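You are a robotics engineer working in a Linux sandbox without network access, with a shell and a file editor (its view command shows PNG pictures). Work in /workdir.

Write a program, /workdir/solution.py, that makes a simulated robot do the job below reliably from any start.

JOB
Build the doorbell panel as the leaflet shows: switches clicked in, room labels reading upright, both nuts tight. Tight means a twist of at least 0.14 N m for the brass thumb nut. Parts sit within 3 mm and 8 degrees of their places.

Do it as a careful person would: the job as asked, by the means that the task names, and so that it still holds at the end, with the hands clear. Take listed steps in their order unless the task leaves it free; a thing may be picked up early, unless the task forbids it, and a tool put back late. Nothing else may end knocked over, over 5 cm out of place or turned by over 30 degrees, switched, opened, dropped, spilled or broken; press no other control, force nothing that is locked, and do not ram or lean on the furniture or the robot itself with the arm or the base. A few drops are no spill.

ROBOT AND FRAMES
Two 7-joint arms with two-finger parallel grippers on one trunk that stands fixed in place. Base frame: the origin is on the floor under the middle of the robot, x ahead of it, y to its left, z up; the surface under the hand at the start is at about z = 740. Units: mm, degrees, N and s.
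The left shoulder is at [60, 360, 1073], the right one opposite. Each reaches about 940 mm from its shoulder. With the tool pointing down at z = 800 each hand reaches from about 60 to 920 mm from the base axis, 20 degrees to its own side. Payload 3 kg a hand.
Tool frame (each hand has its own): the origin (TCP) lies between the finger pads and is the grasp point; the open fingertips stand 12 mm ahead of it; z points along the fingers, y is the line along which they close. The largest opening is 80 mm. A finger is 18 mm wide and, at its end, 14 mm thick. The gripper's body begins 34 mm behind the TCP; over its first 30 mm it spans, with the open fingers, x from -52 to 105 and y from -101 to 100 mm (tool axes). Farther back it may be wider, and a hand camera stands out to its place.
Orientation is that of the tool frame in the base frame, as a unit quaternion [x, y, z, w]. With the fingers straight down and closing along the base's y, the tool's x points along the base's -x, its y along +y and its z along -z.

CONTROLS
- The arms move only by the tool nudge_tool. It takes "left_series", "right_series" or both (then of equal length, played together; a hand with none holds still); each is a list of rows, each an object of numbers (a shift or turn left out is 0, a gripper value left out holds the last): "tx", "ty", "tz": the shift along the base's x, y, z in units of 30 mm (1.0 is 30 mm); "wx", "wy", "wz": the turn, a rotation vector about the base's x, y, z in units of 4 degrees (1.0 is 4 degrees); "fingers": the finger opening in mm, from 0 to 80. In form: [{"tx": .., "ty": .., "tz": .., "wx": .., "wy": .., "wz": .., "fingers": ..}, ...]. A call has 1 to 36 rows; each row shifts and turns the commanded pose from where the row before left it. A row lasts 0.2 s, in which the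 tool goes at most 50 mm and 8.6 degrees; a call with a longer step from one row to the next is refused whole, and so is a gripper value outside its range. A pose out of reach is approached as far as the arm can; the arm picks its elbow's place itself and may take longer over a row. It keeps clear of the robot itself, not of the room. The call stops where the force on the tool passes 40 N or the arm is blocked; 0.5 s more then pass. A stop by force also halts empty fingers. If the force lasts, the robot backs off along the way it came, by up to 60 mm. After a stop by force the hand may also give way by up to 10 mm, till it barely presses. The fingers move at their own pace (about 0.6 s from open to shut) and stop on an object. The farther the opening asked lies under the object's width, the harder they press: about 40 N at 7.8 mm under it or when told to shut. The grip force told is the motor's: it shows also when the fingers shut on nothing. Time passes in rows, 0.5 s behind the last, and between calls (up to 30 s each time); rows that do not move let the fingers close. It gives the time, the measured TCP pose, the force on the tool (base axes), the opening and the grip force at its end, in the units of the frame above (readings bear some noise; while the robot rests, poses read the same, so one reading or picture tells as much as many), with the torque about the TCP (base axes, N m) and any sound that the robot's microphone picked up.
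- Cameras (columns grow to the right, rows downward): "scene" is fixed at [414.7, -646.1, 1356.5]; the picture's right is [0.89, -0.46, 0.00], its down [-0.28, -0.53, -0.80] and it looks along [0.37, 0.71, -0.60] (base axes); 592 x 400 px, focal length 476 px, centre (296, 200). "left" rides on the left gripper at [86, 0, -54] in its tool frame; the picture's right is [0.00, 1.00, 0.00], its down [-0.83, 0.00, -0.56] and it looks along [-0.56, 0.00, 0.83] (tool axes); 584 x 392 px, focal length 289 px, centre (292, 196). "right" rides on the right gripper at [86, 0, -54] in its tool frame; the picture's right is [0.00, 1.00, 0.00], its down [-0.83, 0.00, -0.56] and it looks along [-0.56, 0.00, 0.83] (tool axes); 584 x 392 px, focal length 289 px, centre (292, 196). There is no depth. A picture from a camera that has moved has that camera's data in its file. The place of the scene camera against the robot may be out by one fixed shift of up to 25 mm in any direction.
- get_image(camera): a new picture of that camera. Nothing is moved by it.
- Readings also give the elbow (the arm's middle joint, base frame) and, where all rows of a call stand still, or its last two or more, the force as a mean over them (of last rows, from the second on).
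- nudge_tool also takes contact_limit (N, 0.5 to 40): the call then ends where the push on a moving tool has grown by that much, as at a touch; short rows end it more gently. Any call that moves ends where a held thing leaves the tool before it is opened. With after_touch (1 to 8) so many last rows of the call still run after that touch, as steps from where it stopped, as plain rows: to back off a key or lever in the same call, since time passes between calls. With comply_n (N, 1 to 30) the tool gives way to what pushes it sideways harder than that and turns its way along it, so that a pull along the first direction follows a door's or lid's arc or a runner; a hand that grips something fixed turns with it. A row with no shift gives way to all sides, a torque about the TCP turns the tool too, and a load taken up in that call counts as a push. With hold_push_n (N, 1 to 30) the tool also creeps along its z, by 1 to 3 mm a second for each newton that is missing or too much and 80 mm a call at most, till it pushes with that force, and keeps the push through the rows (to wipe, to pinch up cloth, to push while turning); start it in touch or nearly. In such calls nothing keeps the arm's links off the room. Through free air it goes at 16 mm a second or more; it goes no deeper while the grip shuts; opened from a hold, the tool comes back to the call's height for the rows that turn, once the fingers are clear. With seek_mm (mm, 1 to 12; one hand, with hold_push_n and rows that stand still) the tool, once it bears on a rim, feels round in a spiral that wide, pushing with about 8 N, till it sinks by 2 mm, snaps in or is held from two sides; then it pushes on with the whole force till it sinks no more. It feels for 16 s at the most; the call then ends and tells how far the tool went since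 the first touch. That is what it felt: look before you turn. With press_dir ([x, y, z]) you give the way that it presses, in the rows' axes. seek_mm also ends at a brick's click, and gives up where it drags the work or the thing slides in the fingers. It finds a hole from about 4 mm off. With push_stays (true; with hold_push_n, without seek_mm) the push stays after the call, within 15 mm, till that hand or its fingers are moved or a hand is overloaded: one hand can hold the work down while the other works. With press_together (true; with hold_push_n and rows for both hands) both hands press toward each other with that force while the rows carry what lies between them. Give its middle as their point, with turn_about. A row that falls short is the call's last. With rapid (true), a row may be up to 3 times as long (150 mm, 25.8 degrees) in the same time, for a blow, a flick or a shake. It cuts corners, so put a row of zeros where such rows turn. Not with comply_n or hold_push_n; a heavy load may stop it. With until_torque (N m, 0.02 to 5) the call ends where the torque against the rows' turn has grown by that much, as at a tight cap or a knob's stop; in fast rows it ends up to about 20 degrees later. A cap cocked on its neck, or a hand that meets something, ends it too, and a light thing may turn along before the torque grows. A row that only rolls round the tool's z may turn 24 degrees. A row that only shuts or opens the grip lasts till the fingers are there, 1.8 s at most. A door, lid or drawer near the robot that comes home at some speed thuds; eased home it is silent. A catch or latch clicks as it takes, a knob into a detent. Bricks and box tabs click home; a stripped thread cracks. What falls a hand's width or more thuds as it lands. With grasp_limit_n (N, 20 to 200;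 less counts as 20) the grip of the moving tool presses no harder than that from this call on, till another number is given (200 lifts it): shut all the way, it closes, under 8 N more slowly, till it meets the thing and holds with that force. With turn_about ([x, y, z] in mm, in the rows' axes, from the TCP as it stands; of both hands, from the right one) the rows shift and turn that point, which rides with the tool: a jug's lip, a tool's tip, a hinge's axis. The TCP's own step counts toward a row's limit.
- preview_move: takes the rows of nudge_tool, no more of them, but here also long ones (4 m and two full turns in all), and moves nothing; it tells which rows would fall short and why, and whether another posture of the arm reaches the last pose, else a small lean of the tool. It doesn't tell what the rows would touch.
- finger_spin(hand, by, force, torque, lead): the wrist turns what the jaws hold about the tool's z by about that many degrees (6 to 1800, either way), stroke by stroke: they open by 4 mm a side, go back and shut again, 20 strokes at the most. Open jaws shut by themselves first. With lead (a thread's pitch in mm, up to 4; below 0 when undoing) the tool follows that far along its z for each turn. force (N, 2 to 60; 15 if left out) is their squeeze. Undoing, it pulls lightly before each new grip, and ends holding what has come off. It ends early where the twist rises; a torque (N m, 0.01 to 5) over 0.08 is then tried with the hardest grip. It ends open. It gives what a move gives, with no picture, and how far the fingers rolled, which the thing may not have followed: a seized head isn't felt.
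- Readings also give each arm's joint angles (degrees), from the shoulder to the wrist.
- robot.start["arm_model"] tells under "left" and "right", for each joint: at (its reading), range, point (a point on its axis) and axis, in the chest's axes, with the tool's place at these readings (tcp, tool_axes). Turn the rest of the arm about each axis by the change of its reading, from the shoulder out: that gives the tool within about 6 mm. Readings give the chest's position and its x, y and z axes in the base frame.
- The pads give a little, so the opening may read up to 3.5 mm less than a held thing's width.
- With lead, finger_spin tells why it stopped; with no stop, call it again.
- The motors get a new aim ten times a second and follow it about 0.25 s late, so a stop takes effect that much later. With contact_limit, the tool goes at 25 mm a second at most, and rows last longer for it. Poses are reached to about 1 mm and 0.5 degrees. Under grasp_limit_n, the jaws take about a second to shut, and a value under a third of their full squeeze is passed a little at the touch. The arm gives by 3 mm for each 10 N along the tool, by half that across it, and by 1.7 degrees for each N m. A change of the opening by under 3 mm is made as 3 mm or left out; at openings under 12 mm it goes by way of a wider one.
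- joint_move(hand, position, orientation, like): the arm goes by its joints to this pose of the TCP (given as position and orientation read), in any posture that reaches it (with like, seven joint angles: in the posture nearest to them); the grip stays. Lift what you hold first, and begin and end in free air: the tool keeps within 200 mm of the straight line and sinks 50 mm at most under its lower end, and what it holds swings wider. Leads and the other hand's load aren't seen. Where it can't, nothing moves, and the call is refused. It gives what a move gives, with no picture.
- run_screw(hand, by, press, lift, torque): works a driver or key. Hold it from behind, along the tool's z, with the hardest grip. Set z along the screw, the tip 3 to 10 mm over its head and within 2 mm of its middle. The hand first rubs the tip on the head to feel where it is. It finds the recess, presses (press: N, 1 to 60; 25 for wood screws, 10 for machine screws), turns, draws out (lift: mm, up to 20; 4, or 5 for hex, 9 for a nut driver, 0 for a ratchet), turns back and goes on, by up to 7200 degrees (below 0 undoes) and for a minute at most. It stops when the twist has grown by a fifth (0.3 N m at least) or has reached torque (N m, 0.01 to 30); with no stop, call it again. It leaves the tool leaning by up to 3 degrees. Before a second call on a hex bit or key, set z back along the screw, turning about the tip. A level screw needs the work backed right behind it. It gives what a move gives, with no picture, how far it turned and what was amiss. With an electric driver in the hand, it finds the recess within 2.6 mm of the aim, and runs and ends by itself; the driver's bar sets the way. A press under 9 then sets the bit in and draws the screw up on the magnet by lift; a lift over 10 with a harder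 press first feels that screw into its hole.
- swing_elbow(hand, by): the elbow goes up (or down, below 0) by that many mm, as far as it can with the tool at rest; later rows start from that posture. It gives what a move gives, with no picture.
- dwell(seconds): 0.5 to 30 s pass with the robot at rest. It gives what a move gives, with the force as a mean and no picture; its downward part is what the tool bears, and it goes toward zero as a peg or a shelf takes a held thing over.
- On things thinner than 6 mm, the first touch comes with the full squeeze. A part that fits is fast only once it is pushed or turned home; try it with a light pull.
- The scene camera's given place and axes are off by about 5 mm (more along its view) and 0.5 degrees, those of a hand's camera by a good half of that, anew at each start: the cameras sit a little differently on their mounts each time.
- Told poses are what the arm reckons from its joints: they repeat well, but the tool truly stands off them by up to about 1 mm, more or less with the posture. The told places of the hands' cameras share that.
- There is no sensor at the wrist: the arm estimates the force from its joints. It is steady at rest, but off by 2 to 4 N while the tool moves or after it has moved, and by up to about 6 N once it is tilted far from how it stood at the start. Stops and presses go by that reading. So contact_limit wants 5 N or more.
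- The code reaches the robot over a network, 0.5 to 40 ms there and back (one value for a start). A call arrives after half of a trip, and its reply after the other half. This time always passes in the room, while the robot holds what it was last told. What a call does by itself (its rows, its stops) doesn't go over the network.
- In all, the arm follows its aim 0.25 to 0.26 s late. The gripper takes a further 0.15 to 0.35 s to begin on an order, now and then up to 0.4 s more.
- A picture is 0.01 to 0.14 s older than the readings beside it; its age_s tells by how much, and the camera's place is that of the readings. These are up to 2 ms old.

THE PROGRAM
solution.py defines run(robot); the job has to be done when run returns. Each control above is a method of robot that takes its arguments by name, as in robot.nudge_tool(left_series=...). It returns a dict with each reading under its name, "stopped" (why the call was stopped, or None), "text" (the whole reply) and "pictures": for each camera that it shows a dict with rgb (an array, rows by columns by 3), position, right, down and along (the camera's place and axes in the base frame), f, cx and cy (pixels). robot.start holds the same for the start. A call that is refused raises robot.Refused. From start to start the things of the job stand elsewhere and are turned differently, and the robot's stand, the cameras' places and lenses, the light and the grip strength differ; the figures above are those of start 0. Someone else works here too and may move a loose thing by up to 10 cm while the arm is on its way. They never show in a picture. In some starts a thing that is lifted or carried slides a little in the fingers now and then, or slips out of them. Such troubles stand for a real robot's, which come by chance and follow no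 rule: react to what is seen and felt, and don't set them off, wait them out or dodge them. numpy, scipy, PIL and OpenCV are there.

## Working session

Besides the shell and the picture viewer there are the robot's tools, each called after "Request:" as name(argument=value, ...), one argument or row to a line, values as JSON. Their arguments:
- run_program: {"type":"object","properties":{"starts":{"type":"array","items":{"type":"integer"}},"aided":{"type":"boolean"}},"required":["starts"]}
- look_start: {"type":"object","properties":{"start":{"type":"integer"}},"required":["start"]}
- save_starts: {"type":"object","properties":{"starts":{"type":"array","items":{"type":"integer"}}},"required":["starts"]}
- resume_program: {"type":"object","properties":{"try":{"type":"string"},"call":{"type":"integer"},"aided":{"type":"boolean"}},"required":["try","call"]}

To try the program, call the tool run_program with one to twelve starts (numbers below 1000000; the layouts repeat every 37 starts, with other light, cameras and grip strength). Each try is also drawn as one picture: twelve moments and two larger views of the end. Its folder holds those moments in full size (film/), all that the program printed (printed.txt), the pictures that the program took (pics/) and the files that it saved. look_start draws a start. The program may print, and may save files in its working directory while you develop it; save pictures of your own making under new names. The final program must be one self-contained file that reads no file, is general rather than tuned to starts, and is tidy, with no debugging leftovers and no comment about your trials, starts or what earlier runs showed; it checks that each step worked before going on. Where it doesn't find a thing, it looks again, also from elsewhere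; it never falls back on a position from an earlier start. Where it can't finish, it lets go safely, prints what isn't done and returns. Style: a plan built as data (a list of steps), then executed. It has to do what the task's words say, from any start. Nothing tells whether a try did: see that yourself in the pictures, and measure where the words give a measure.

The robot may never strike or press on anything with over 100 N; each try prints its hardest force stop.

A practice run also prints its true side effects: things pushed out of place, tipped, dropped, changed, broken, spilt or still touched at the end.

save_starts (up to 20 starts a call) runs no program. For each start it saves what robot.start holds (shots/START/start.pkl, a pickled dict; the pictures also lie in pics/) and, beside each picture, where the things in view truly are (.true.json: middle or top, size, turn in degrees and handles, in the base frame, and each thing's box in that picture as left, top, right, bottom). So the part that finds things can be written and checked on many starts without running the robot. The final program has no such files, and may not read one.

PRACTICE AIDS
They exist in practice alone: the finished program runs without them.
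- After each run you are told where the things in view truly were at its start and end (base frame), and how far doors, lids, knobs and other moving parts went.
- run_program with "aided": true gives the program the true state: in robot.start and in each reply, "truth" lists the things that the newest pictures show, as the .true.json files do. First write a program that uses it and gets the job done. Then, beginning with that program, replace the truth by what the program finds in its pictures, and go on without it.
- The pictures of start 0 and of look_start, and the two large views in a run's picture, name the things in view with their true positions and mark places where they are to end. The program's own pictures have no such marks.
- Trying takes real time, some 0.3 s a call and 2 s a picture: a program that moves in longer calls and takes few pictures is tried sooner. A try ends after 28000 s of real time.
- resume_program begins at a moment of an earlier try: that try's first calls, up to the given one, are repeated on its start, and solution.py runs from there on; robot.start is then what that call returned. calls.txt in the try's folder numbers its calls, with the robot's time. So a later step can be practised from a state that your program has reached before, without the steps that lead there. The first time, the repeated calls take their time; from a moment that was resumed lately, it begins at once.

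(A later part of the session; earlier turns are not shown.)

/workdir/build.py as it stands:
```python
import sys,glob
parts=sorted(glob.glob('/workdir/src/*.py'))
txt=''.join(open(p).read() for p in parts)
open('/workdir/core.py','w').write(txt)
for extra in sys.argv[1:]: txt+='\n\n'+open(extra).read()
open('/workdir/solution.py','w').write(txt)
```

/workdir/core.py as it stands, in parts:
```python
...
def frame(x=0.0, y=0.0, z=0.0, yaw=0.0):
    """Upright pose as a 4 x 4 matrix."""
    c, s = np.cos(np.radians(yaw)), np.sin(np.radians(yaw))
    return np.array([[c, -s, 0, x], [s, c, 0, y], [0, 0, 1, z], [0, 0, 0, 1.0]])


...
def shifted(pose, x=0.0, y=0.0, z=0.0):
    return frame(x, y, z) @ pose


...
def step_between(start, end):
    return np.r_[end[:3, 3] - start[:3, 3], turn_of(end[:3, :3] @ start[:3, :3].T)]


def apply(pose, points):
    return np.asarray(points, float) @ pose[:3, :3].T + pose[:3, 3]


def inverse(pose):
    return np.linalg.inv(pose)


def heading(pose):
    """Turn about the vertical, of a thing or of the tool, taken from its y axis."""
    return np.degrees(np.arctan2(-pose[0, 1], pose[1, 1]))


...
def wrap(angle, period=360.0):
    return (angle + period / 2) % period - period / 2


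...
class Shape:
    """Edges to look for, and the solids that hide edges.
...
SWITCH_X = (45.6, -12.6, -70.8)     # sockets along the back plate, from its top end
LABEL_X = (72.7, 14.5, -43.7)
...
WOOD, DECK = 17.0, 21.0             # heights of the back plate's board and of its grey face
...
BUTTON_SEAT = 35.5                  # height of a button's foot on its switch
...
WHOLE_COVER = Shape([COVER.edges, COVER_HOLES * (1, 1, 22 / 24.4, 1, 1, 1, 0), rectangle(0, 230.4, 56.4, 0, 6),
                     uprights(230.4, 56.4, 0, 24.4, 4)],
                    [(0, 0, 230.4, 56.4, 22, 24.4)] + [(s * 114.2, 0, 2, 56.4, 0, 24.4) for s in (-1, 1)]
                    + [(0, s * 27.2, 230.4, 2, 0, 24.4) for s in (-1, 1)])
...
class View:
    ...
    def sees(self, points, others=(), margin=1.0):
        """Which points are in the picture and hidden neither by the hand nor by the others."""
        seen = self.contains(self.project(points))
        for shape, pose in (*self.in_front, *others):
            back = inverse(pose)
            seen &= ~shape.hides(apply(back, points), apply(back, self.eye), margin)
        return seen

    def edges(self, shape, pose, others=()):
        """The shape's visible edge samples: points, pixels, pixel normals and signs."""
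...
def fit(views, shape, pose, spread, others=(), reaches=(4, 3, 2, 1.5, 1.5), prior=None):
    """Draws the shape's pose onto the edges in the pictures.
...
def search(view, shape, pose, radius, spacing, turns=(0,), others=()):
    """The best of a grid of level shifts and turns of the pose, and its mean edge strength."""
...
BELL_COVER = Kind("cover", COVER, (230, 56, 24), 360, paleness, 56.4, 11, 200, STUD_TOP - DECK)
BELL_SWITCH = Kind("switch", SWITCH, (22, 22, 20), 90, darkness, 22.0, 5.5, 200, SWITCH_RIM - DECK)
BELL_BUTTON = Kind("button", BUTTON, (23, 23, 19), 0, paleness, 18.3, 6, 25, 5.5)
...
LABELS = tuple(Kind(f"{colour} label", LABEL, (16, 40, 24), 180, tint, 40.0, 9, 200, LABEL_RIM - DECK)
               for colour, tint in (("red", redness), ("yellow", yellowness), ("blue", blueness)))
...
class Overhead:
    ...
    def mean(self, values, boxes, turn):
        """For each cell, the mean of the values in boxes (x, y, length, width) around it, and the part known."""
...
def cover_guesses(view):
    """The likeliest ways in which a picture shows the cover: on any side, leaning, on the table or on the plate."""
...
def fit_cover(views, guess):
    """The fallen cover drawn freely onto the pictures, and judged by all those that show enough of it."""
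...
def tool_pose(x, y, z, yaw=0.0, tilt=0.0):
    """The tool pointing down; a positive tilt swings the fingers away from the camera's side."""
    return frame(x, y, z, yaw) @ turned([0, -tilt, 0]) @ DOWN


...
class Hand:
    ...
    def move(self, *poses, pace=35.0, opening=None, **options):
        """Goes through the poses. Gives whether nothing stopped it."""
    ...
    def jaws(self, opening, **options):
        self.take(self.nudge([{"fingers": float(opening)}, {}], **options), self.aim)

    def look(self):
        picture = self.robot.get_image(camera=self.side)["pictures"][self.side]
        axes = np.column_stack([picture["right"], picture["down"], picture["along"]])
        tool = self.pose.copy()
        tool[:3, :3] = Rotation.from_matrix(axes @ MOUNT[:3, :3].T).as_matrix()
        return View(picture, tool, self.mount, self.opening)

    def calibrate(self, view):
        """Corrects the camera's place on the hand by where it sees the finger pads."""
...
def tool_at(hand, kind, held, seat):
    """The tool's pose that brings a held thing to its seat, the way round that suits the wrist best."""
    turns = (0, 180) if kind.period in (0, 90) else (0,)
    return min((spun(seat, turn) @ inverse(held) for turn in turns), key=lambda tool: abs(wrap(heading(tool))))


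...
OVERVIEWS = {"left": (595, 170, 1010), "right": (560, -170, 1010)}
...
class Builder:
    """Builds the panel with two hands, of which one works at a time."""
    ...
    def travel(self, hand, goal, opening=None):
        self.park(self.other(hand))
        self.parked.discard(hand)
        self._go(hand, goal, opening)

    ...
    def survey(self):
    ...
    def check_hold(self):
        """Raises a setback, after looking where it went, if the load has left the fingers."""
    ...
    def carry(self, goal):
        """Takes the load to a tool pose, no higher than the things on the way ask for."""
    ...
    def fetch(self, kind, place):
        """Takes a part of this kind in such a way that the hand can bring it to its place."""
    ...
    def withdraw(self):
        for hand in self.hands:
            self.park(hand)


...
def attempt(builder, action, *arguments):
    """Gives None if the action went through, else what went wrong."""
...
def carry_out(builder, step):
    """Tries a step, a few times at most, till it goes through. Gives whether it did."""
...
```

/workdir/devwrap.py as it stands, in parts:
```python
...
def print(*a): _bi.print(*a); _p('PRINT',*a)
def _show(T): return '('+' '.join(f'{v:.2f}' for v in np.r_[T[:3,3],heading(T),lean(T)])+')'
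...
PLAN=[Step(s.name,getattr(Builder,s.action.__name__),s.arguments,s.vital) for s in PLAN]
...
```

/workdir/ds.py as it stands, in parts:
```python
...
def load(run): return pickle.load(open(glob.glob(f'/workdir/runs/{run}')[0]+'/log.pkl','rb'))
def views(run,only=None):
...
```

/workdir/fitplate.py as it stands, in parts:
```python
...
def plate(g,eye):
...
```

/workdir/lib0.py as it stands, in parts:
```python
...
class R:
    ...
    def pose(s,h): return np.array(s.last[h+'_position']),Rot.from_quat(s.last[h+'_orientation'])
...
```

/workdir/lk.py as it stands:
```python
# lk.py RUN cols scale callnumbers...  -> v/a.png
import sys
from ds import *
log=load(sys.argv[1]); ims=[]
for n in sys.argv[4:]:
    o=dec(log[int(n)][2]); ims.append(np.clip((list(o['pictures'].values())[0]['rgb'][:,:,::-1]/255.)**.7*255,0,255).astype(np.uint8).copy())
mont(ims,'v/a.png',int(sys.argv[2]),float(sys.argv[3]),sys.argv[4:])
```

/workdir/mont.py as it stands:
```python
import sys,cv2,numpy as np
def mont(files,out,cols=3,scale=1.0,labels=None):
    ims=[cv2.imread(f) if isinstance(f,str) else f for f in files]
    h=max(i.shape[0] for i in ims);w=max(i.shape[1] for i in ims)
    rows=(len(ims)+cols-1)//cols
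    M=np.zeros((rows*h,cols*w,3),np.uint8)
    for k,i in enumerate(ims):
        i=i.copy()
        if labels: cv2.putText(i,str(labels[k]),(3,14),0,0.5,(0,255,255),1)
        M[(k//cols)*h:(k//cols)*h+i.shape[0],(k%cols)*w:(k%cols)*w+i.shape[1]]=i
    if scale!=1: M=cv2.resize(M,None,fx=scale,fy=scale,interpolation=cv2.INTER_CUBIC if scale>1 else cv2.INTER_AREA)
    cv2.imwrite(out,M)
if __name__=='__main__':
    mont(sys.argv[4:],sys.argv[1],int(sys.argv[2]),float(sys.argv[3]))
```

Request:
resume_program(
  try="032_start376",
  call=36,
  aided=true,
)

```text
start 376: the program ran to its end; ended at 382 s after 147 calls; force stops 0; side effects: bells switch2 on the floor; picture: runs/043_start376/film.png
truly, at the start (base frame, mm): bell back plate middle [804.0, -40.0, 768.0], turned -86.0 degrees; bell button middle [778.0, 251.0, 753.0], turned -115.0 degrees; red room label middle [722.0, -209.0, 756.0], turned -76.0 degrees; bell button middle [745.0, 170.0, 753.0], turned 90.0 degrees; yellow room label middle [654.0, -226.0, 756.0], turned -76.0 degrees; bell button middle [745.0, 112.0, 753.0], turned 90.0 degrees; blue room label middle [790.0, -191.0, 756.0], turned -76.0 degrees; bell cover middle [743.0, -292.0, 756.0], turned -76.0 degrees; bell switch middle [746.0, 348.0, 750.0], turned 176.0 degrees; bell switch middle [670.0, 170.0, 754.0], turned -90.0 degrees; bell switch middle [670.0, 112.0, 754.0], turned -90.0 degrees; brass thumb nut middle [820.0, 210.0, 752.0], turned 90.0 degrees; brass thumb nut middle [820.0, 130.0, 752.0], turned 90.0 degrees; teal cover tray middle [734.0, -257.0, 746.0], turned -76.0 degrees; teal switch tray middle [745.0, 170.0, 746.0], turned -90.0 degrees
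truly, at the end (base frame, mm): bell back plate middle [647.0, -42.0, 768.0], turned -85.0 degrees; bell button middle [778.0, 251.0, 753.0], turned -115.0 degrees; red room label middle [722.0, -209.0, 756.0], turned -76.0 degrees; bell button middle [745.0, 170.0, 753.0], turned 90.0 degrees; yellow room label middle [654.0, -226.0, 756.0], turned -76.0 degrees; bell button middle [745.0, 112.0, 753.0], turned 90.0 degrees; blue room label middle [790.0, -192.0, 756.0], turned -76.0 degrees; bell cover middle [744.0, -296.0, 756.0], turned -75.0 degrees; bell switch middle [746.0, 348.0, 750.0], turned 176.0 degrees; bell switch middle [670.0, 170.0, 754.0], turned -90.0 degrees; bell switch middle [450.0, -360.0, 10.0], turned 126.0 degrees; brass thumb nut middle [820.0, 210.0, 752.0], turned 90.0 degrees; brass thumb nut middle [820.0, 130.0, 752.0], turned 90.0 degrees; teal cover tray middle [734.0, -257.0, 746.0], turned -76.0 degrees; teal switch tray middle [745.0, 170.0, 746.0], turned -90.0 degrees
put the cover on: the back plate is not where it was
put the cover on: the back plate is not where it was
put the cover on: the back plate is not where it was
put the cover on: the back plate is not where it was
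put the cover on: the back plate is not where it was
False
```

```bash
cd /workdir && for r in 030 031 032 033 034; do tail -n 1 runs/${r}_start376/calls.txt | cut -c1-150; cat runs/${r}_start376/printed.txt | cut -c1-300; done; for r in 035 036 037 038; do tail -n 1 runs/${r}_start393/calls.txt | cut -c1-150; cat runs/${r}_start393/printed.txt | cut -c1-300; done
```

```text
215 373.0 s get_image
10 [{'name': 'bell cover', 'centre': [654.0, -165.0, 762.0], 'size': [56.0, 230.0, 24.0], 'yaw': 95.0, 'tilt': 167, 'foot_top_z': [740.0, 784.0]}] (647.16 -43.39 740.00 4.76 0.00)
215 375.1 s get_image
20 [{'name': 'bell cover', 'centre': [659.0, -158.0, 761.0], 'size': [56.0, 230.0, 24.0], 'yaw': 98.0, 'tilt': 167, 'foot_top_z': [740.0, 782.0]}] (647.34 -43.25 740.00 4.72 0.00)
215 370.9 s get_image
30 [{'name': 'bell cover', 'centre': [653.0, -119.0, 762.0], 'size': [56.0, 230.0, 24.0], 'yaw': -85.0, 'tilt': 24, 'foot_top_z': [740.0, 785.0]}] (647.15 -43.39 740.00 4.68 0.00)
215 375.1 s get_image
42 [{'name': 'bell cover', 'centre': [653.0, -129.0, 758.0], 'size': [56.0, 230.0, 24.0], 'yaw': -85.0, 'tilt': 13, 'foot_top_z': [740.0, 776.0]}] (647.32 -43.36 740.00 4.73 0.00)
215 371.7 s get_image
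55 [{'name': 'bell cover', 'centre': [655.0, -132.0, 758.0], 'size': [56.0, 230.0, 24.0], 'yaw': -83.0, 'tilt': 13, 'foot_top_z': [740.0, 776.0]}] (647.43 -43.40 740.00 4.71 0.00)
199 366.6 s get_image
Traceback (most recent call last):
  File "solution.py", line 1767, in run
    try: _run(r)
         ~~~~^^^
  File "solution.py", line 1780, in _exp
    b.survey(); place=frame(0,0,DECK); b.fetch(BELL_COVER,place); h=b.load.hand
    ~~~~~~~~^^
  File "solution.py", line 1710, in g
    try: r=f(*a,**k)
           ~^^^^^^^^
  File "solution.py", line 1272, in survey
    raise Setback("the back plate or the table's edge was not found")
<run_path>.Setback: the back plate or the table's edge was not found
199 366.4 s get_image
Traceback (most recent call last):
  File "solution.py", line 1767, in run
    try: _run(r)
         ~~~~^^^
  File "solution.py", line 1780, in _exp
    b.survey(); place=frame(0,0,DECK); b.fetch(BELL_COVER,place); h=b.load.hand
    ~~~~~~~~^^
  File "solution.py", line 1710, in g
    try: r=f(*a,**k)
           ~^^^^^^^^
  File "solution.py", line 1272, in survey
    raise Setback("the back plate or the table's edge was not found")
<run_path>.Setback: the back plate or the table's edge was not found
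199 363.8 s get_image
Traceback (most recent call last):
  File "solution.py", line 1767, in run
    try: _run(r)
         ~~~~^^^
  File "solution.py", line 1780, in _exp
    b.survey(); place=frame(0,0,DECK); b.fetch(BELL_COVER,place); h=b.load.hand
    ~~~~~~~~^^
  File "solution.py", line 1710, in g
    try: r=f(*a,**k)
           ~^^^^^^^^
  File "solution.py", line 1272, in survey
    raise Setback("the back plate or the table's edge was not found")
<run_path>.Setback: the back plate or the table's edge was not found
199 359.6 s get_image
Traceback (most recent call last):
  File "solution.py", line 1767, in run
    try: _run(r)
         ~~~~^^^
  File "solution.py", line 1780, in _exp
    b.survey(); place=frame(0,0,DECK); b.fetch(BELL_COVER,place); h=b.load.hand
    ~~~~~~~~^^
  File "solution.py", line 1710, in g
    try: r=f(*a,**k)
           ~^^^^^^^^
  File "solution.py", line 1272, in survey
    raise Setback("the back plate or the table's edge was not found")
<run_path>.Setback: the back plate or the table's edge was not found
```

```bash
cd /workdir && cat > exp14.py <<'E'
def _preset(b):
    b.bench.mounted=[(BELL_SWITCH,frame(x,0,DECK)) for x in SWITCH_X]+[(k,frame(x,0,DECK)) for k,x in zip(LABELS,LABEL_X)]+[(BELL_BUTTON,frame(x,0,BUTTON_SEAT)) for x in SWITCH_X]
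def _exp(robot):
    n=int(open('/tmp/ctr').read()); open('/tmp/ctr','w').write(str(n+1))
    off,dx=[(10,0),(30,0),(45,0),(-5,12),(75,0),(-25,0),(22,-20),(3,0),(36,10),(110,0),(-45,0),(15,30)][n%12]
    b=Builder(robot); _preset(b); B=b.bench
    for h in b.hands: b.travel(h,tool_pose(*OVERVIEWS[h.side]),80); h.calibrate(h.look()) and b.calibrated.add(h)
    b.survey(); place=frame(0,0,DECK); b.fetch(BELL_COVER,place); h=b.load.hand
    goal=shifted(tool_at(h,BELL_COVER,b.load.held,B.plate@place),x=dx,z=40); side=np.sign(apply(inverse(goal),h.pose[:3,3])[1])
    b.carry(goal@frame(y=side*(off+45)))
    h.move(goal@frame(y=side*(off-15)),pace=15,opening=80); h.jaws(0); h.jaws(0) if False else None
    try: b.check_hold()
    except Setback as e: print(e)
    tr=next(l[2]['truth'] for l in robot.log[::-1] if l[0]=='get_image')
    print(off,dx,[t for t in tr if t['name']=='bell cover'],_show(B.plate))
    attempt(b,Builder.recover)
    print(carry_out(b,PLAN[11])); b.withdraw()
_run=_exp
E
sed -i 's/; h.jaws(0); h.jaws(0) if False else None/; h.move(shifted(h.aim,z=30)); h.jaws(0)/' exp14.py; echo 0 > /tmp/ctr; python3 build.py devwrap.py exp14.py
```

```text
(no output)
```

Request:
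resume_program(
  try="029_start393",
  call=171,
  aided=true,
)

```text
start 393: the program ran to its end; ended at 515 s after 84 calls; force stops 0; side effects: none; picture: runs/044_start393/film.png
truly, at the start (base frame, mm): bell back plate middle [731.0, 37.0, 768.0], turned 96.0 degrees; bell button middle [676.0, 404.0, 749.0], turned -134.0 degrees; red room label middle [703.0, -139.0, 756.0], turned -81.0 degrees; bell button middle [745.0, 270.0, 753.0], turned 90.0 degrees; yellow room label middle [634.0, -150.0, 756.0], turned -81.0 degrees; bell button middle [745.0, 212.0, 753.0], turned 90.0 degrees; blue room label middle [772.0, -129.0, 756.0], turned -81.0 degrees; bell cover middle [716.0, -224.0, 756.0], turned -81.0 degrees; bell switch middle [767.0, 441.0, 750.0], turned 148.0 degrees; bell switch middle [670.0, 270.0, 754.0], turned -90.0 degrees; bell switch middle [670.0, 212.0, 754.0], turned -90.0 degrees; brass thumb nut middle [820.0, 310.0, 752.0], turned 90.0 degrees; brass thumb nut middle [820.0, 230.0, 752.0], turned 90.0 degrees; teal cover tray middle [711.0, -189.0, 746.0], turned -81.0 degrees; teal switch tray middle [745.0, 270.0, 746.0], turned -90.0 degrees
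truly, at the end (base frame, mm): bell back plate middle [645.0, 27.0, 768.0], turned 96.0 degrees; bell button middle [714.0, 35.0, 785.0], turned 172.0 degrees; red room label middle [573.0, 20.0, 773.0], turned 96.0 degrees; bell button middle [657.0, 29.0, 785.0], turned 96.0 degrees; yellow room label middle [630.0, 26.0, 773.0], turned 96.0 degrees; bell button middle [599.0, 22.0, 785.0], turned 52.0 degrees; blue room label middle [688.0, 32.0, 773.0], turned 96.0 degrees; bell cover middle [645.0, 28.0, 773.0], turned 97.0 degrees; bell switch middle [715.0, 35.0, 771.0], turned -174.0 degrees; bell switch middle [657.0, 29.0, 771.0], turned -84.0 degrees; bell switch middle [599.0, 23.0, 771.0], turned -83.0 degrees; brass thumb nut middle [820.0, 310.0, 752.0], turned 90.0 degrees; brass thumb nut middle [820.0, 230.0, 752.0], turned 90.0 degrees; teal switch tray middle [745.0, 270.0, 746.0], turned -90.0 degrees; teal cover tray middle [711.0, -189.0, 746.0], turned -81.0 degrees
the cover slipped out of the fingers
10 0 [{'name': 'bell cover', 'centre': [659.0, -75.0, 759.0], 'size': [56.0, 230.0, 24.0], 'yaw': -80.0, 'tilt': 165, 'foot_top_z': [740.0, 778.0]}] (643.74 28.59 740.00 -173.47 0.00)
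True
```

Request:
resume_program(
  try="029_start393",
  call=171,
  aided=true,
)

```text
start 393: the program ran to its end; ended at 513 s after 85 calls; force stops 0; side effects: none; picture: runs/045_start393/film.png
truly, at the start (base frame, mm): bell back plate middle [731.0, 37.0, 768.0], turned 96.0 degrees; bell button middle [676.0, 404.0, 749.0], turned -134.0 degrees; red room label middle [703.0, -139.0, 756.0], turned -81.0 degrees; bell button middle [745.0, 270.0, 753.0], turned 90.0 degrees; yellow room label middle [634.0, -150.0, 756.0], turned -81.0 degrees; bell button middle [745.0, 212.0, 753.0], turned 90.0 degrees; blue room label middle [772.0, -129.0, 756.0], turned -81.0 degrees; bell cover middle [716.0, -224.0, 756.0], turned -81.0 degrees; bell switch middle [767.0, 441.0, 750.0], turned 148.0 degrees; bell switch middle [670.0, 270.0, 754.0], turned -90.0 degrees; bell switch middle [670.0, 212.0, 754.0], turned -90.0 degrees; brass thumb nut middle [820.0, 310.0, 752.0], turned 90.0 degrees; brass thumb nut middle [820.0, 230.0, 752.0], turned 90.0 degrees; teal cover tray middle [711.0, -189.0, 746.0], turned -81.0 degrees; teal switch tray middle [745.0, 270.0, 746.0], turned -90.0 degrees
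truly, at the end (base frame, mm): bell back plate middle [645.0, 27.0, 768.0], turned 96.0 degrees; bell button middle [715.0, 35.0, 785.0], turned 171.0 degrees; red room label middle [573.0, 19.0, 773.0], turned 96.0 degrees; bell button middle [657.0, 29.0, 785.0], turned 97.0 degrees; yellow room label middle [631.0, 26.0, 773.0], turned 96.0 degrees; bell button middle [600.0, 22.0, 785.0], turned 52.0 degrees; blue room label middle [688.0, 32.0, 773.0], turned 96.0 degrees; bell cover middle [646.0, 28.0, 773.0], turned 97.0 degrees; bell switch middle [715.0, 35.0, 771.0], turned -174.0 degrees; bell switch middle [657.0, 29.0, 771.0], turned -84.0 degrees; bell switch middle [600.0, 22.0, 771.0], turned -84.0 degrees; brass thumb nut middle [820.0, 310.0, 752.0], turned 90.0 degrees; brass thumb nut middle [820.0, 230.0, 752.0], turned 90.0 degrees; teal switch tray middle [745.0, 270.0, 746.0], turned -90.0 degrees; teal cover tray middle [711.0, -189.0, 746.0], turned -81.0 degrees
the cover slipped out of the fingers
30 0 [{'name': 'bell cover', 'centre': [658.0, -82.0, 760.0], 'size': [56.0, 230.0, 24.0], 'yaw': -81.0, 'tilt': 162, 'foot_top_z': [740.0, 781.0]}] (644.17 28.56 740.00 -173.48 0.00)
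True
```

Request:
resume_program(
  try="029_start393",
  call=171,
  aided=true,
)

```text
start 393: the program ran to its end; ended at 720 s after 114 calls; force stops 0; side effects: none; picture: runs/046_start393/film.png
truly, at the start (base frame, mm): bell back plate middle [731.0, 37.0, 768.0], turned 96.0 degrees; bell button middle [676.0, 404.0, 749.0], turned -134.0 degrees; red room label middle [703.0, -139.0, 756.0], turned -81.0 degrees; bell button middle [745.0, 270.0, 753.0], turned 90.0 degrees; yellow room label middle [634.0, -150.0, 756.0], turned -81.0 degrees; bell button middle [745.0, 212.0, 753.0], turned 90.0 degrees; blue room label middle [772.0, -129.0, 756.0], turned -81.0 degrees; bell cover middle [716.0, -224.0, 756.0], turned -81.0 degrees; bell switch middle [767.0, 441.0, 750.0], turned 148.0 degrees; bell switch middle [670.0, 270.0, 754.0], turned -90.0 degrees; bell switch middle [670.0, 212.0, 754.0], turned -90.0 degrees; brass thumb nut middle [820.0, 310.0, 752.0], turned 90.0 degrees; brass thumb nut middle [820.0, 230.0, 752.0], turned 90.0 degrees; teal cover tray middle [711.0, -189.0, 746.0], turned -81.0 degrees; teal switch tray middle [745.0, 270.0, 746.0], turned -90.0 degrees
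truly, at the end (base frame, mm): bell back plate middle [645.0, 27.0, 768.0], turned 96.0 degrees; bell button middle [714.0, 35.0, 785.0], turned 172.0 degrees; red room label middle [573.0, 19.0, 773.0], turned 96.0 degrees; bell button middle [657.0, 29.0, 785.0], turned 96.0 degrees; yellow room label middle [630.0, 26.0, 773.0], turned 96.0 degrees; bell button middle [599.0, 22.0, 785.0], turned 52.0 degrees; blue room label middle [688.0, 32.0, 773.0], turned 96.0 degrees; bell cover middle [645.0, 28.0, 773.0], turned 96.0 degrees; bell switch middle [715.0, 35.0, 771.0], turned -174.0 degrees; bell switch middle [657.0, 29.0, 771.0], turned -84.0 degrees; bell switch middle [599.0, 22.0, 771.0], turned -84.0 degrees; brass thumb nut middle [820.0, 310.0, 752.0], turned 90.0 degrees; brass thumb nut middle [820.0, 230.0, 752.0], turned 90.0 degrees; teal switch tray middle [745.0, 270.0, 746.0], turned -90.0 degrees; teal cover tray middle [711.0, -190.0, 746.0], turned -81.0 degrees
the cover slipped out of the fingers
45 0 [{'name': 'bell cover', 'centre': [657.0, -63.0, 752.0], 'size': [56.0, 230.0, 24.0], 'yaw': 97.0, 'tilt': 0, 'foot_top_z': [740.0, 764.0]}] (643.98 28.74 740.00 -173.48 0.00)
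put the cover on: no cover was found
True
```

Request:
resume_program(
  try="029_start393",
  call=171,
  aided=true,
)

```text
start 393: the program ran to its end; ended at 1618 s after 260 calls; force stops 0; side effects: none; picture: runs/047_start393/film.png
truly, at the start (base frame, mm): bell back plate middle [731.0, 37.0, 768.0], turned 96.0 degrees; bell button middle [676.0, 404.0, 749.0], turned -134.0 degrees; red room label middle [703.0, -139.0, 756.0], turned -81.0 degrees; bell button middle [745.0, 270.0, 753.0], turned 90.0 degrees; yellow room label middle [634.0, -150.0, 756.0], turned -81.0 degrees; bell button middle [745.0, 212.0, 753.0], turned 90.0 degrees; blue room label middle [772.0, -129.0, 756.0], turned -81.0 degrees; bell cover middle [716.0, -224.0, 756.0], turned -81.0 degrees; bell switch middle [767.0, 441.0, 750.0], turned 148.0 degrees; bell switch middle [670.0, 270.0, 754.0], turned -90.0 degrees; bell switch middle [670.0, 212.0, 754.0], turned -90.0 degrees; brass thumb nut middle [820.0, 310.0, 752.0], turned 90.0 degrees; brass thumb nut middle [820.0, 230.0, 752.0], turned 90.0 degrees; teal cover tray middle [711.0, -189.0, 746.0], turned -81.0 degrees; teal switch tray middle [745.0, 270.0, 746.0], turned -90.0 degrees
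truly, at the end (base frame, mm): bell back plate middle [645.0, 27.0, 768.0], turned 96.0 degrees; bell button middle [714.0, 35.0, 785.0], turned 172.0 degrees; red room label middle [573.0, 19.0, 773.0], turned 96.0 degrees; bell button middle [657.0, 29.0, 785.0], turned 96.0 degrees; yellow room label middle [630.0, 26.0, 773.0], turned 96.0 degrees; bell button middle [599.0, 22.0, 785.0], turned 52.0 degrees; blue room label middle [688.0, 32.0, 773.0], turned 96.0 degrees; bell cover middle [658.0, 2.0, 786.0], turned 97.0 degrees; bell switch middle [715.0, 35.0, 771.0], turned -174.0 degrees; bell switch middle [657.0, 29.0, 771.0], turned -84.0 degrees; bell switch middle [599.0, 22.0, 771.0], turned -83.0 degrees; brass thumb nut middle [820.0, 310.0, 752.0], turned 90.0 degrees; brass thumb nut middle [820.0, 230.0, 752.0], turned 90.0 degrees; teal switch tray middle [745.0, 270.0, 746.0], turned -90.0 degrees; teal cover tray middle [711.0, -189.0, 746.0], turned -81.0 degrees
the cover slipped out of the fingers
-5 12 [{'name': 'bell cover', 'centre': [658.0, 2.0, 786.0], 'size': [56.0, 230.0, 24.0], 'yaw': 97.0, 'tilt': 44, 'foot_top_z': [758.0, 814.0]}] (644.22 28.72 740.00 -173.45 0.00)
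put the cover on: no cover was found
put the cover on: no cover was found
put the cover on: the cover lies where it cannot be taken
put the cover on: no cover was found
put the cover on: the cover lies where it cannot be taken
False
```

```bash
cd /workdir && grep -n "find_cover\|look$\|retrieve\|overview" runs/046_start393/trace.txt | sed -n 8,70p | cut -c1-120 | tr '\n' ';'; echo; echo; grep -n "find_cover\|look$\|retrieve" runs/047_start393/trace.txt | sed -n 8,80p | cut -c1-120 | tr '\n' ';'
```

```text
16:< overview  [View, View];22:   #16 look;27:   #18 look;41:   #29 look;48:   #31 look;51:> retrieve_cover;52:> find_cover;53:> overview 0;55:   #33 look;58:   #36 look;59:< overview  [View, View];62:   #39 look;64:   #41 look;65:> overview 40;67:   #43 look;70:   #46 look;71:< overview  [View, View];74:   #49 look;76:   #51 look;77:> overview -40;79:   #53 look;82:   #56 look;83:< overview  [View, View];86:   #59 look;88:   #61 look;89:> overview 80;91:   #63 look;94:   #66 look;95:< overview  [View, View];98:   #69 look;100:   #71 look;101:< find_cover RAISED Setback('no cover was found');102:< retrieve_cover RAISED Setback('no cover was found');108:   #73 look;111:> retrieve_cover;112:> find_cover;113:> overview 0;115:   #75 look;118:   #78 look;119:< overview  [View, View];122:   #81 look;124:   #83 look;125:< find_cover  fallen cover(656.30 -62.14 741.29 -172.79 0.40);140:   #95 look;145:   #97 look;155:   #103 look;158:   #106 look;167:   #112 look;

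27:   #18 look;41:   #29 look;48:   #31 look;52:   #33 look;55:   #36 look;59:   #39 look;64:> retrieve_cover;65:> find_cover;68:   #41 look;71:   #44 look;74:   #46 look;76:   #48 look;79:   #50 look;82:   #53 look;86:   #56 look;88:   #58 look;91:   #60 look;94:   #63 look;97:   #65 look;99:   #67 look;102:   #69 look;105:   #72 look;108:   #74 look;110:   #76 look;111:< find_cover RAISED Setback('no cover was found');112:< retrieve_cover RAISED Setback('no cover was found');118:   #78 look;122:   #80 look;125:   #83 look;129:   #86 look;134:> retrieve_cover;135:> find_cover;138:   #88 look;141:   #91 look;145:   #94 look;147:   #96 look;150:   #98 look;153:   #101 look;157:   #104 look;159:   #106 look;162:   #108 look;165:   #111 look;168:   #113 look;170:   #115 look;173:   #117 look;176:   #120 look;179:   #122 look;181:   #124 look;182:< find_cover RAISED Setback('no cover was found');183:< retrieve_cover RAISED Setback('no cover was found');189:   #126 look;193:   #128 look;196:   #131 look;200:   #134 look;205:> retrieve_cover;206:> find_cover;209:   #136 look;212:   #139 look;216:   #142 look;218:   #144 look;221:   #146 look;224:   #149 look;228:   #152 look;230:   #154 look;233:   #156 look;236:   #159 look;239:   #161 look;241:   #163 look;242:< find_cover  fallen cover(889.09 -49.72 780.66 -71.43 25.95);243:< retrieve_cover RAISED Setback('the cover lies where it cannot be taken');249:   #165 look;253:   #167 look;256:   #170 look;
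```

```bash
cd /workdir && python3 lk.py 046_start393 2 1 33 36 39 41 && cp v/a.png v/b.png && python3 lk.py 047_start393 2 1 41 44 46 48
```

```text
(no output)
```

View /workdir/v/b.png

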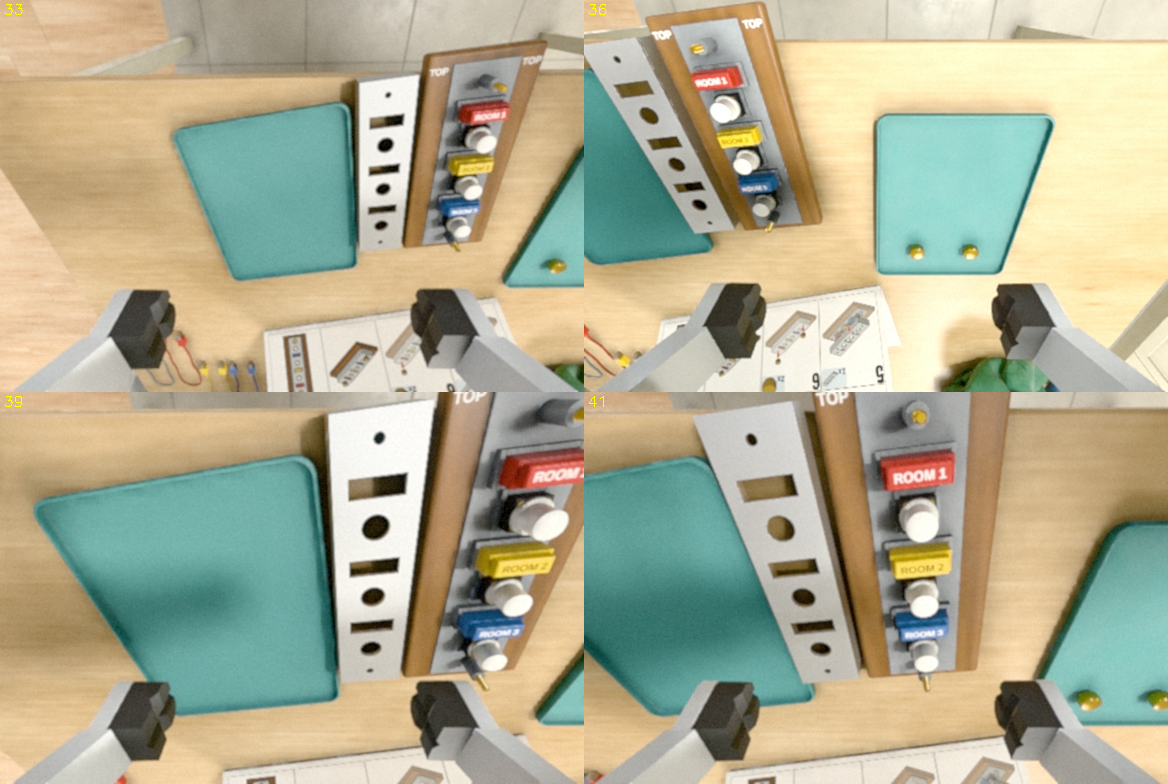

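View /workdir/v/a.png

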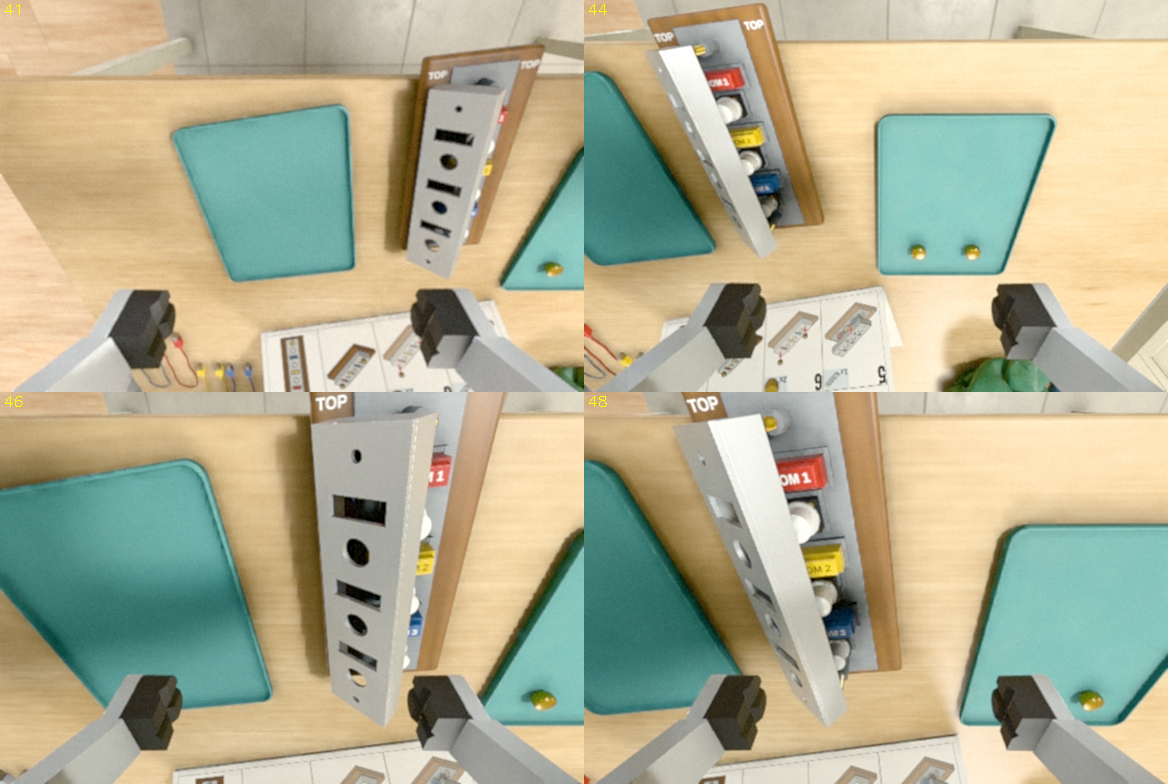

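```bash
cd /workdir && cat > t39.py <<'E'
from ds import *
import time,sys
def tr_cover(tr): return [t for t in tr if t['name']=='bell cover'][0]
for run,sets in (('046_start393',[(33,36,39,41),(43,46,49,51),(75,78,81,83)]),('047_start393',[(41,44,46,48),(50,53,56,58),(60,63,65,67),(156,159,161,163)])):
    V={n:(v,tr) for n,s,v,tr in views(run,sum(map(list,sets),[]))}
    for st in sets:
        ov=[V[n][0] for n in st[:2]]; cl=[V[n][0] for n in st[2:]]; t=tr_cover(V[st[0]][1])
        g=[fit_cover(ov,x) for v in ov for x in cover_guesses(v)]
        def show(c,vs):
            p=c.pose@c.kind.shape.pose; mid=apply(p,[0,0,12.2])
            _,sh=fit(vs,WHOLE_COVER,p,(1,1,1,1,1,1),(),(1.5,))
            return f"q{c.quality:.2f} sh{sh:.2f} st{[round(search(v,WHOLE_COVER,p,0,1.0)[1],2) for v in vs]} mid{np.round(mid).tolist()} tilt{np.degrees(np.arccos(p[2,2])):.0f} hd{heading(p):.0f}"
        print(run,st,t['centre'],t['tilt'],t['yaw'])
        def top(l,vs):
            seen=[]
            for c in sorted(l,key=lambda c:-c.quality):
                p=c.pose@c.kind.shape.pose
                if all(np.abs(step_between(p,q)).max()>4 for q in seen):
                    seen.append(p); print('    ',show(c,vs))
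                    if len(seen)==3: break
        top(g,ov); print('   close')
        top([fit_cover(cl,x) for x in g+cover_guesses(cl[0])],cl)
E
time python3 t39.py
```

```text
046_start393 (33, 36, 39, 41) [657.0, -63.0, 752.0] 0 97.0
     q0.54 sh0.63 st[0.88, 0.87] mid[657.0, -64.0, 752.0] tilt1 hd-173
     q0.36 sh0.53 st[0.9, 0.67] mid[657.0, -64.0, 772.0] tilt172 hd7
     q0.35 sh0.56 st[0.66, 0.63] mid[659.0, -61.0, 767.0] tilt152 hd-173
   close
     q0.58 sh0.63 st[0.9, 0.91] mid[656.0, -62.0, 753.0] tilt1 hd-173
     q0.43 sh0.54 st[0.8, 0.79] mid[599.0, -70.0, 753.0] tilt0 hd-173
     q0.38 sh0.53 st[0.73, 0.72] mid[628.0, -66.0, 753.0] tilt0 hd7
046_start393 (43, 46, 49, 51) [657.0, -63.0, 752.0] 0 97.0
     q0.59 sh0.68 st[0.92, 0.86] mid[657.0, -63.0, 752.0] tilt1 hd-173
     q0.37 sh0.55 st[0.83, 0.67] mid[658.0, -65.0, 772.0] tilt178 hd7
     q0.36 sh0.62 st[0.56, 0.62] mid[643.0, 29.0, 760.0] tilt159 hd6
   close
     q0.59 sh0.65 st[0.89, 0.9] mid[656.0, -62.0, 754.0] tilt1 hd-173
     q0.43 sh0.55 st[0.8, 0.78] mid[599.0, -70.0, 753.0] tilt1 hd-173
     q0.38 sh0.53 st[0.73, 0.72] mid[627.0, -66.0, 754.0] tilt0 hd7
046_start393 (75, 78, 81, 83) [657.0, -63.0, 752.0] 0 97.0
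     q0.54 sh0.62 st[0.88, 0.86] mid[657.0, -63.0, 752.0] tilt1 hd-173
     q0.36 sh0.54 st[0.9, 0.66] mid[657.0, -64.0, 773.0] tilt172 hd7
     q0.35 sh0.54 st[0.64, 0.72] mid[657.0, -61.0, 767.0] tilt152 hd-173
   close
     q0.60 sh0.67 st[0.91, 0.9] mid[656.0, -62.0, 753.0] tilt0 hd-173
     q0.41 sh0.53 st[0.81, 0.78] mid[599.0, -70.0, 753.0] tilt0 hd-173
     q0.38 sh0.53 st[0.74, 0.71] mid[628.0, -66.0, 753.0] tilt0 hd7
047_start393 (41, 44, 46, 48) [658.0, 2.0, 786.0] 44 97.0
     q0.26 sh0.67 st[0.71, 0.39] mid[657.0, 2.0, 787.0] tilt44 hd-173
     q0.24 sh0.47 st[0.53, 0.55] mid[623.0, -16.0, 816.0] tilt146 hd-173
     q0.24 sh0.51 st[0.46, 0.83] mid[659.0, 5.0, 776.0] tilt60 hd9
   close
     q0.38 sh0.80 st[0.71, 0.47] mid[658.0, 2.0, 786.0] tilt44 hd-173
     q0.33 sh0.69 st[0.47, 0.7] mid[658.0, 2.0, 787.0] tilt136 hd-173
     q0.33 sh0.70 st[0.47, 0.7] mid[658.0, 2.0, 787.0] tilt136 hd7
047_start393 (50, 53, 56, 58) [658.0, 2.0, 786.0] 44 97.0
     q0.33 sh0.67 st[0.67, 0.49] mid[657.0, 2.0, 787.0] tilt136 hd-173
     q0.29 sh0.71 st[0.41, 0.71] mid[657.0, 2.0, 787.0] tilt44 hd-173
     q0.29 sh0.61 st[0.64, 0.47] mid[642.0, 0.0, 787.0] tilt136 hd-173
   close
     q0.39 sh0.82 st[0.7, 0.48] mid[658.0, 2.0, 787.0] tilt44 hd-173
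     q0.33 sh0.70 st[0.47, 0.71] mid[658.0, 2.0, 787.0] tilt136 hd-173
     q0.26 sh0.62 st[0.43, 0.69] mid[644.0, 0.0, 787.0] tilt136 hd-173
047_start393 (60, 63, 65, 67) [658.0, 2.0, 786.0] 44 97.0
     q0.34 sh0.54 st[0.64, 0.63] mid[658.0, -13.0, 806.0] tilt135 hd7
     q0.32 sh0.54 st[0.58, 0.63] mid[655.0, -18.0, 811.0] tilt136 hd6
     q0.26 sh0.43 st[0.59, 0.62] mid[655.0, -16.0, 810.0] tilt140 hd6
   close
     q0.38 sh0.77 st[0.7, 0.49] mid[658.0, 2.0, 786.0] tilt44 hd-173
     q0.32 sh0.79 st[0.86, 0.41] mid[900.0, -48.0, 789.0] tilt26 hd-79
     q0.32 sh0.79 st[0.86, 0.41] mid[900.0, -48.0, 789.0] tilt26 hd101
047_start393 (156, 159, 161, 163) [658.0, 2.0, 786.0] 44 97.0
     q0.34 sh0.53 st[0.64, 0.63] mid[659.0, -14.0, 805.0] tilt135 hd7
     q0.31 sh0.54 st[0.57, 0.63] mid[655.0, -18.0, 811.0] tilt135 hd6
     q0.28 sh0.46 st[0.59, 0.66] mid[655.0, -16.0, 810.0] tilt140 hd7
   close
     q0.73 sh0.85 st[0.87, 0.48] mid[894.0, -48.0, 792.0] tilt26 hd-71
     q0.41 sh0.85 st[0.87, 0.48] mid[894.0, -48.0, 792.0] tilt26 hd109
     q0.37 sh0.75 st[0.69, 0.49] mid[658.0, 2.0, 786.0] tilt44 hd-173
real	3m22.408s
user	3m22.497s
sys	0m0.140s
```

```bash
cd /workdir && for r in 030_start376 041_start35 044_start393 045_start393; do echo $r; grep -n "look$\|find_cover\|> overview" runs/$r/trace.txt | cut -d: -f2 | tr -d '\n' | sed 's/ look//g' | cut -c1-400; echo; done
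```

```text
030_start376
   #3   #6   #7   #8> overview 0   #10   #13   #16   #18   #27   #29   #31> overview   #33   #36

041_start35
   #3   #6   #7   #8> overview 0   #10   #13> find_cover> overview 0   #15   #18   #20   #22< find_cover  fallen cover180(655.89 -102.32 749.38 175.02 16.79)   #31   #45   #47   #53   #56   #62

044_start393
   #3   #6   #7   #8> overview 0   #10   #13   #16   #18   #29   #31> find_cover> overview 0   #33   #36   #39   #41< find_cover  fallen cover180(659.45 -78.00 748.23 -170.20 14.49)   #50   #64   #66   #72   #76   #82

045_start393
   #3   #6   #7   #8> overview 0   #10   #13   #16   #18   #29   #31> find_cover> overview 0   #33   #36   #39   #41< find_cover  fallen cover180(658.38 -85.83 749.46 -170.38 17.51)   #50   #64   #66   #72   #76   #83
```

```bash
cd /workdir && cat > t40.py <<'E'
from ds import *
import sys
SETS=[(f'03{i}_start376',(33,36,29,31)) for i in range(5)]+[('041_start35',(15,18,20,22)),('044_start393',(33,36,39,41)),('045_start393',(33,36,39,41)),('046_start393',(33,36,39,41)),('046_start393',(43,46,49,51)),('047_start393',(41,44,46,48)),('047_start393',(50,53,56,58)),('047_start393',(156,159,161,163))]
def data(k):
    run,st=SETS[k]; V={n:(v,tr) for n,s,v,tr in views(run,st)}
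    t=[t for t in V[st[2]][1] if t['name']=='bell cover'][0]
    return [V[n][0] for n in st],t
if __name__=='__main__':
  for k in range(int(sys.argv[1]),len(SETS),2):
    vs,t=data(k); G=[[g.pose@g.kind.shape.pose for g in cover_guesses(v)] for v in vs]
    pickle.dump(G,open(f'/tmp/cg{k}.pkl','wb'))
E
(python3 t40.py 0 & python3 t40.py 1; wait)
cat > t41.py <<'E'
from t40 import *
U=Shape([WHOLE_COVER.edges*(1,1,1,1,1,1,0)],WHOLE_COVER.boxes)
for k in range(int(sys.argv[1]),len(SETS),2):
    vs,t=data(k); G=pickle.load(open(f'/tmp/cg{k}.pkl','rb')); out=f'{SETS[k]} {t["centre"]} {t["tilt"]}\n'
    for nm,S in (('signed',WHOLE_COVER),('unsigned',U)):
      for vn,use in (('close',vs[2:]),('all4',vs)):
        R=[]
        for g in sum([x[:24] for x in G],[]):
            p,sh=fit(use,S,g,(20,20,20,20,10,10),(),(8,6,4,3,2,1.5,1.5))
            mid=apply(p,[0,0,12.2])
            if mid[0]>850: continue
            st=[search(v,S,p,0,1.0)[1] for v in use if v.sees(apply(p,S.edges[:,:3])).mean()>0.4]
            if len(st)<2: continue
            tilt=np.degrees(np.arccos(p[2,2]))
            ok=np.linalg.norm(mid-t['centre'])<5 and abs(tilt-t['tilt'])<6 and (abs(wrap(np.degrees(np.arctan2(p[1,0],p[0,0]))-t['yaw']-90))<8 or t['tilt']>90)
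            R.append((ok,sh*min(st),sh*np.mean(st),sh,np.mean(st)))
        R=np.array(R); a=R[R[:,0]==1][:,1:].max(0,initial=0); b=R[R[:,0]==0][:,1:].max(0,initial=0)
        out+=f'   {nm:8s} {vn:5s} n{int(R[:,0].sum())} '+'  '.join(f'{x:.2f}/{y:.2f}' for x,y in zip(a,b))+'\n'
    print(out,end='',flush=True)
E
(timeout 500 python3 t41.py 0 > o1 & timeout 500 python3 t41.py 1 > o2; wait); cat o1 o2
```

```text
('030_start376', (33, 36, 29, 31)) [654.0, -165.0, 762.0] 167
   signed   close n9 0.95/0.63  0.96/0.63  0.99/0.80  0.97/0.79
   signed   all4  n9 0.67/0.49  0.81/0.54  0.89/0.72  0.91/0.75
   unsigned close n9 0.95/0.63  0.96/0.63  0.99/0.80  0.97/0.79
   unsigned all4  n9 0.67/0.49  0.81/0.54  0.89/0.72  0.91/0.75
('032_start376', (33, 36, 29, 31)) [653.0, -119.0, 762.0] 24
   signed   close n5 0.73/0.33  0.76/0.37  0.94/0.64  0.81/0.62
   signed   all4  n5 0.62/0.32  0.68/0.41  0.84/0.65  0.81/0.65
   unsigned close n5 0.74/0.33  0.76/0.37  0.94/0.64  0.81/0.62
   unsigned all4  n5 0.64/0.32  0.68/0.37  0.84/0.65  0.81/0.62
('034_start376', (33, 36, 29, 31)) [655.0, -132.0, 758.0] 13
   signed   close n10 0.91/0.58  0.92/0.59  0.97/0.77  0.95/0.77
   signed   all4  n10 0.72/0.44  0.82/0.49  0.91/0.69  0.91/0.73
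   unsigned close n10 0.91/0.60  0.92/0.60  0.97/0.78  0.95/0.77
   unsigned all4  n10 0.72/0.45  0.82/0.50  0.91/0.72  0.91/0.73
('044_start393', (33, 36, 39, 41)) [659.0, -75.0, 759.0] 165
   signed   close n13 0.77/0.50  0.80/0.54  0.85/0.66  0.93/0.82
   signed   all4  n15 0.75/0.42  0.76/0.43  0.83/0.59  0.91/0.72
   unsigned close n13 0.77/0.50  0.80/0.54  0.85/0.66  0.93/0.82
   unsigned all4  n15 0.75/0.42  0.76/0.43  0.83/0.59  0.91/0.72
('046_start393', (33, 36, 39, 41)) [657.0, -63.0, 752.0] 0
   signed   close n7 0.58/0.43  0.58/0.43  0.64/0.57  0.90/0.80
   signed   all4  n7 0.53/0.33  0.54/0.36  0.61/0.53  0.89/0.78
   unsigned close n8 0.58/0.43  0.58/0.43  0.64/0.57  0.91/0.80
   unsigned all4  n7 0.53/0.33  0.54/0.36  0.61/0.53  0.89/0.78
('047_start393', (41, 44, 46, 48)) [658.0, 2.0, 786.0] 44
   signed   close n1 0.37/0.23  0.47/0.27  0.80/0.57  0.59/0.50
   signed   all4  n2 0.29/0.22  0.41/0.27  0.73/0.55  0.56/0.50
   unsigned close n1 0.56/0.30  0.61/0.34  0.89/0.68  0.68/0.54
   unsigned all4  n2 0.49/0.22  0.54/0.27  0.81/0.55  0.66/0.50
('047_start393', (156, 159, 161, 163)) [658.0, 2.0, 786.0] 44
   signed   close n2 0.37/0.18  0.45/0.22  0.76/0.53  0.59/0.41
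   signed   all4  n3 0.23/0.23  0.39/0.31  0.70/0.58  0.56/0.54
   unsigned close n2 0.52/0.25  0.56/0.28  0.83/0.59  0.67/0.48
   unsigned all4  n3 0.49/0.25  0.53/0.31  0.78/0.58  0.68/0.57
('031_start376', (33, 36, 29, 31)) [659.0, -158.0, 761.0] 167
   signed   close n11 0.92/0.56  0.93/0.57  0.98/0.73  0.95/0.81
   signed   all4  n11 0.70/0.42  0.79/0.53  0.86/0.70  0.91/0.75
   unsigned close n11 0.92/0.56  0.93/0.57  0.98/0.73  0.95/0.81
   unsigned all4  n11 0.70/0.42  0.79/0.53  0.86/0.70  0.91/0.75
('033_start376', (33, 36, 29, 31)) [653.0, -129.0, 758.0] 13
   signed   close n9 0.91/0.50  0.91/0.56  0.98/0.72  0.94/0.78
   signed   all4  n9 0.73/0.41  0.81/0.48  0.89/0.68  0.91/0.72
   unsigned close n9 0.91/0.50  0.91/0.56  0.97/0.73  0.94/0.78
   unsigned all4  n9 0.73/0.41  0.81/0.48  0.89/0.72  0.91/0.72
('041_start35', (15, 18, 20, 22)) [656.0, -99.0, 760.0] 163
   signed   close n19 0.71/0.35  0.71/0.36  0.76/0.56  0.93/0.64
   signed   all4  n17 0.39/0.29  0.57/0.34  0.69/0.55  0.83/0.63
   unsigned close n19 0.71/0.37  0.71/0.45  0.76/0.69  0.93/0.65
   unsigned all4  n17 0.39/0.29  0.57/0.34  0.69/0.55  0.83/0.63
('045_start393', (33, 36, 39, 41)) [658.0, -82.0, 760.0] 162
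   signed   close n11 0.76/0.47  0.79/0.48  0.85/0.64  0.93/0.75
   signed   all4  n13 0.73/0.47  0.76/0.49  0.83/0.67  0.91/0.72
   unsigned close n11 0.76/0.47  0.79/0.48  0.85/0.64  0.93/0.75
   unsigned all4  n13 0.73/0.47  0.76/0.49  0.83/0.67  0.91/0.72
('046_start393', (43, 46, 49, 51)) [657.0, -63.0, 752.0] 0
   signed   close n9 0.58/0.43  0.58/0.43  0.65/0.58  0.90/0.79
   signed   all4  n9 0.53/0.32  0.56/0.38  0.63/0.57  0.89/0.78
   unsigned close n9 0.58/0.44  0.58/0.44  0.65/0.58  0.90/0.80
   unsigned all4  n8 0.53/0.32  0.56/0.38  0.63/0.57  0.89/0.78
('047_start393', (50, 53, 56, 58)) [658.0, 2.0, 786.0] 44
   signed   close n4 0.39/0.27  0.48/0.35  0.82/0.63  0.59/0.56
   signed   all4  n4 0.31/0.27  0.43/0.34  0.76/0.61  0.57/0.56
   unsigned close n3 0.58/0.31  0.63/0.35  0.91/0.69  0.69/0.56
   unsigned all4  n4 0.53/0.33  0.58/0.36  0.85/0.61  0.68/0.58
```

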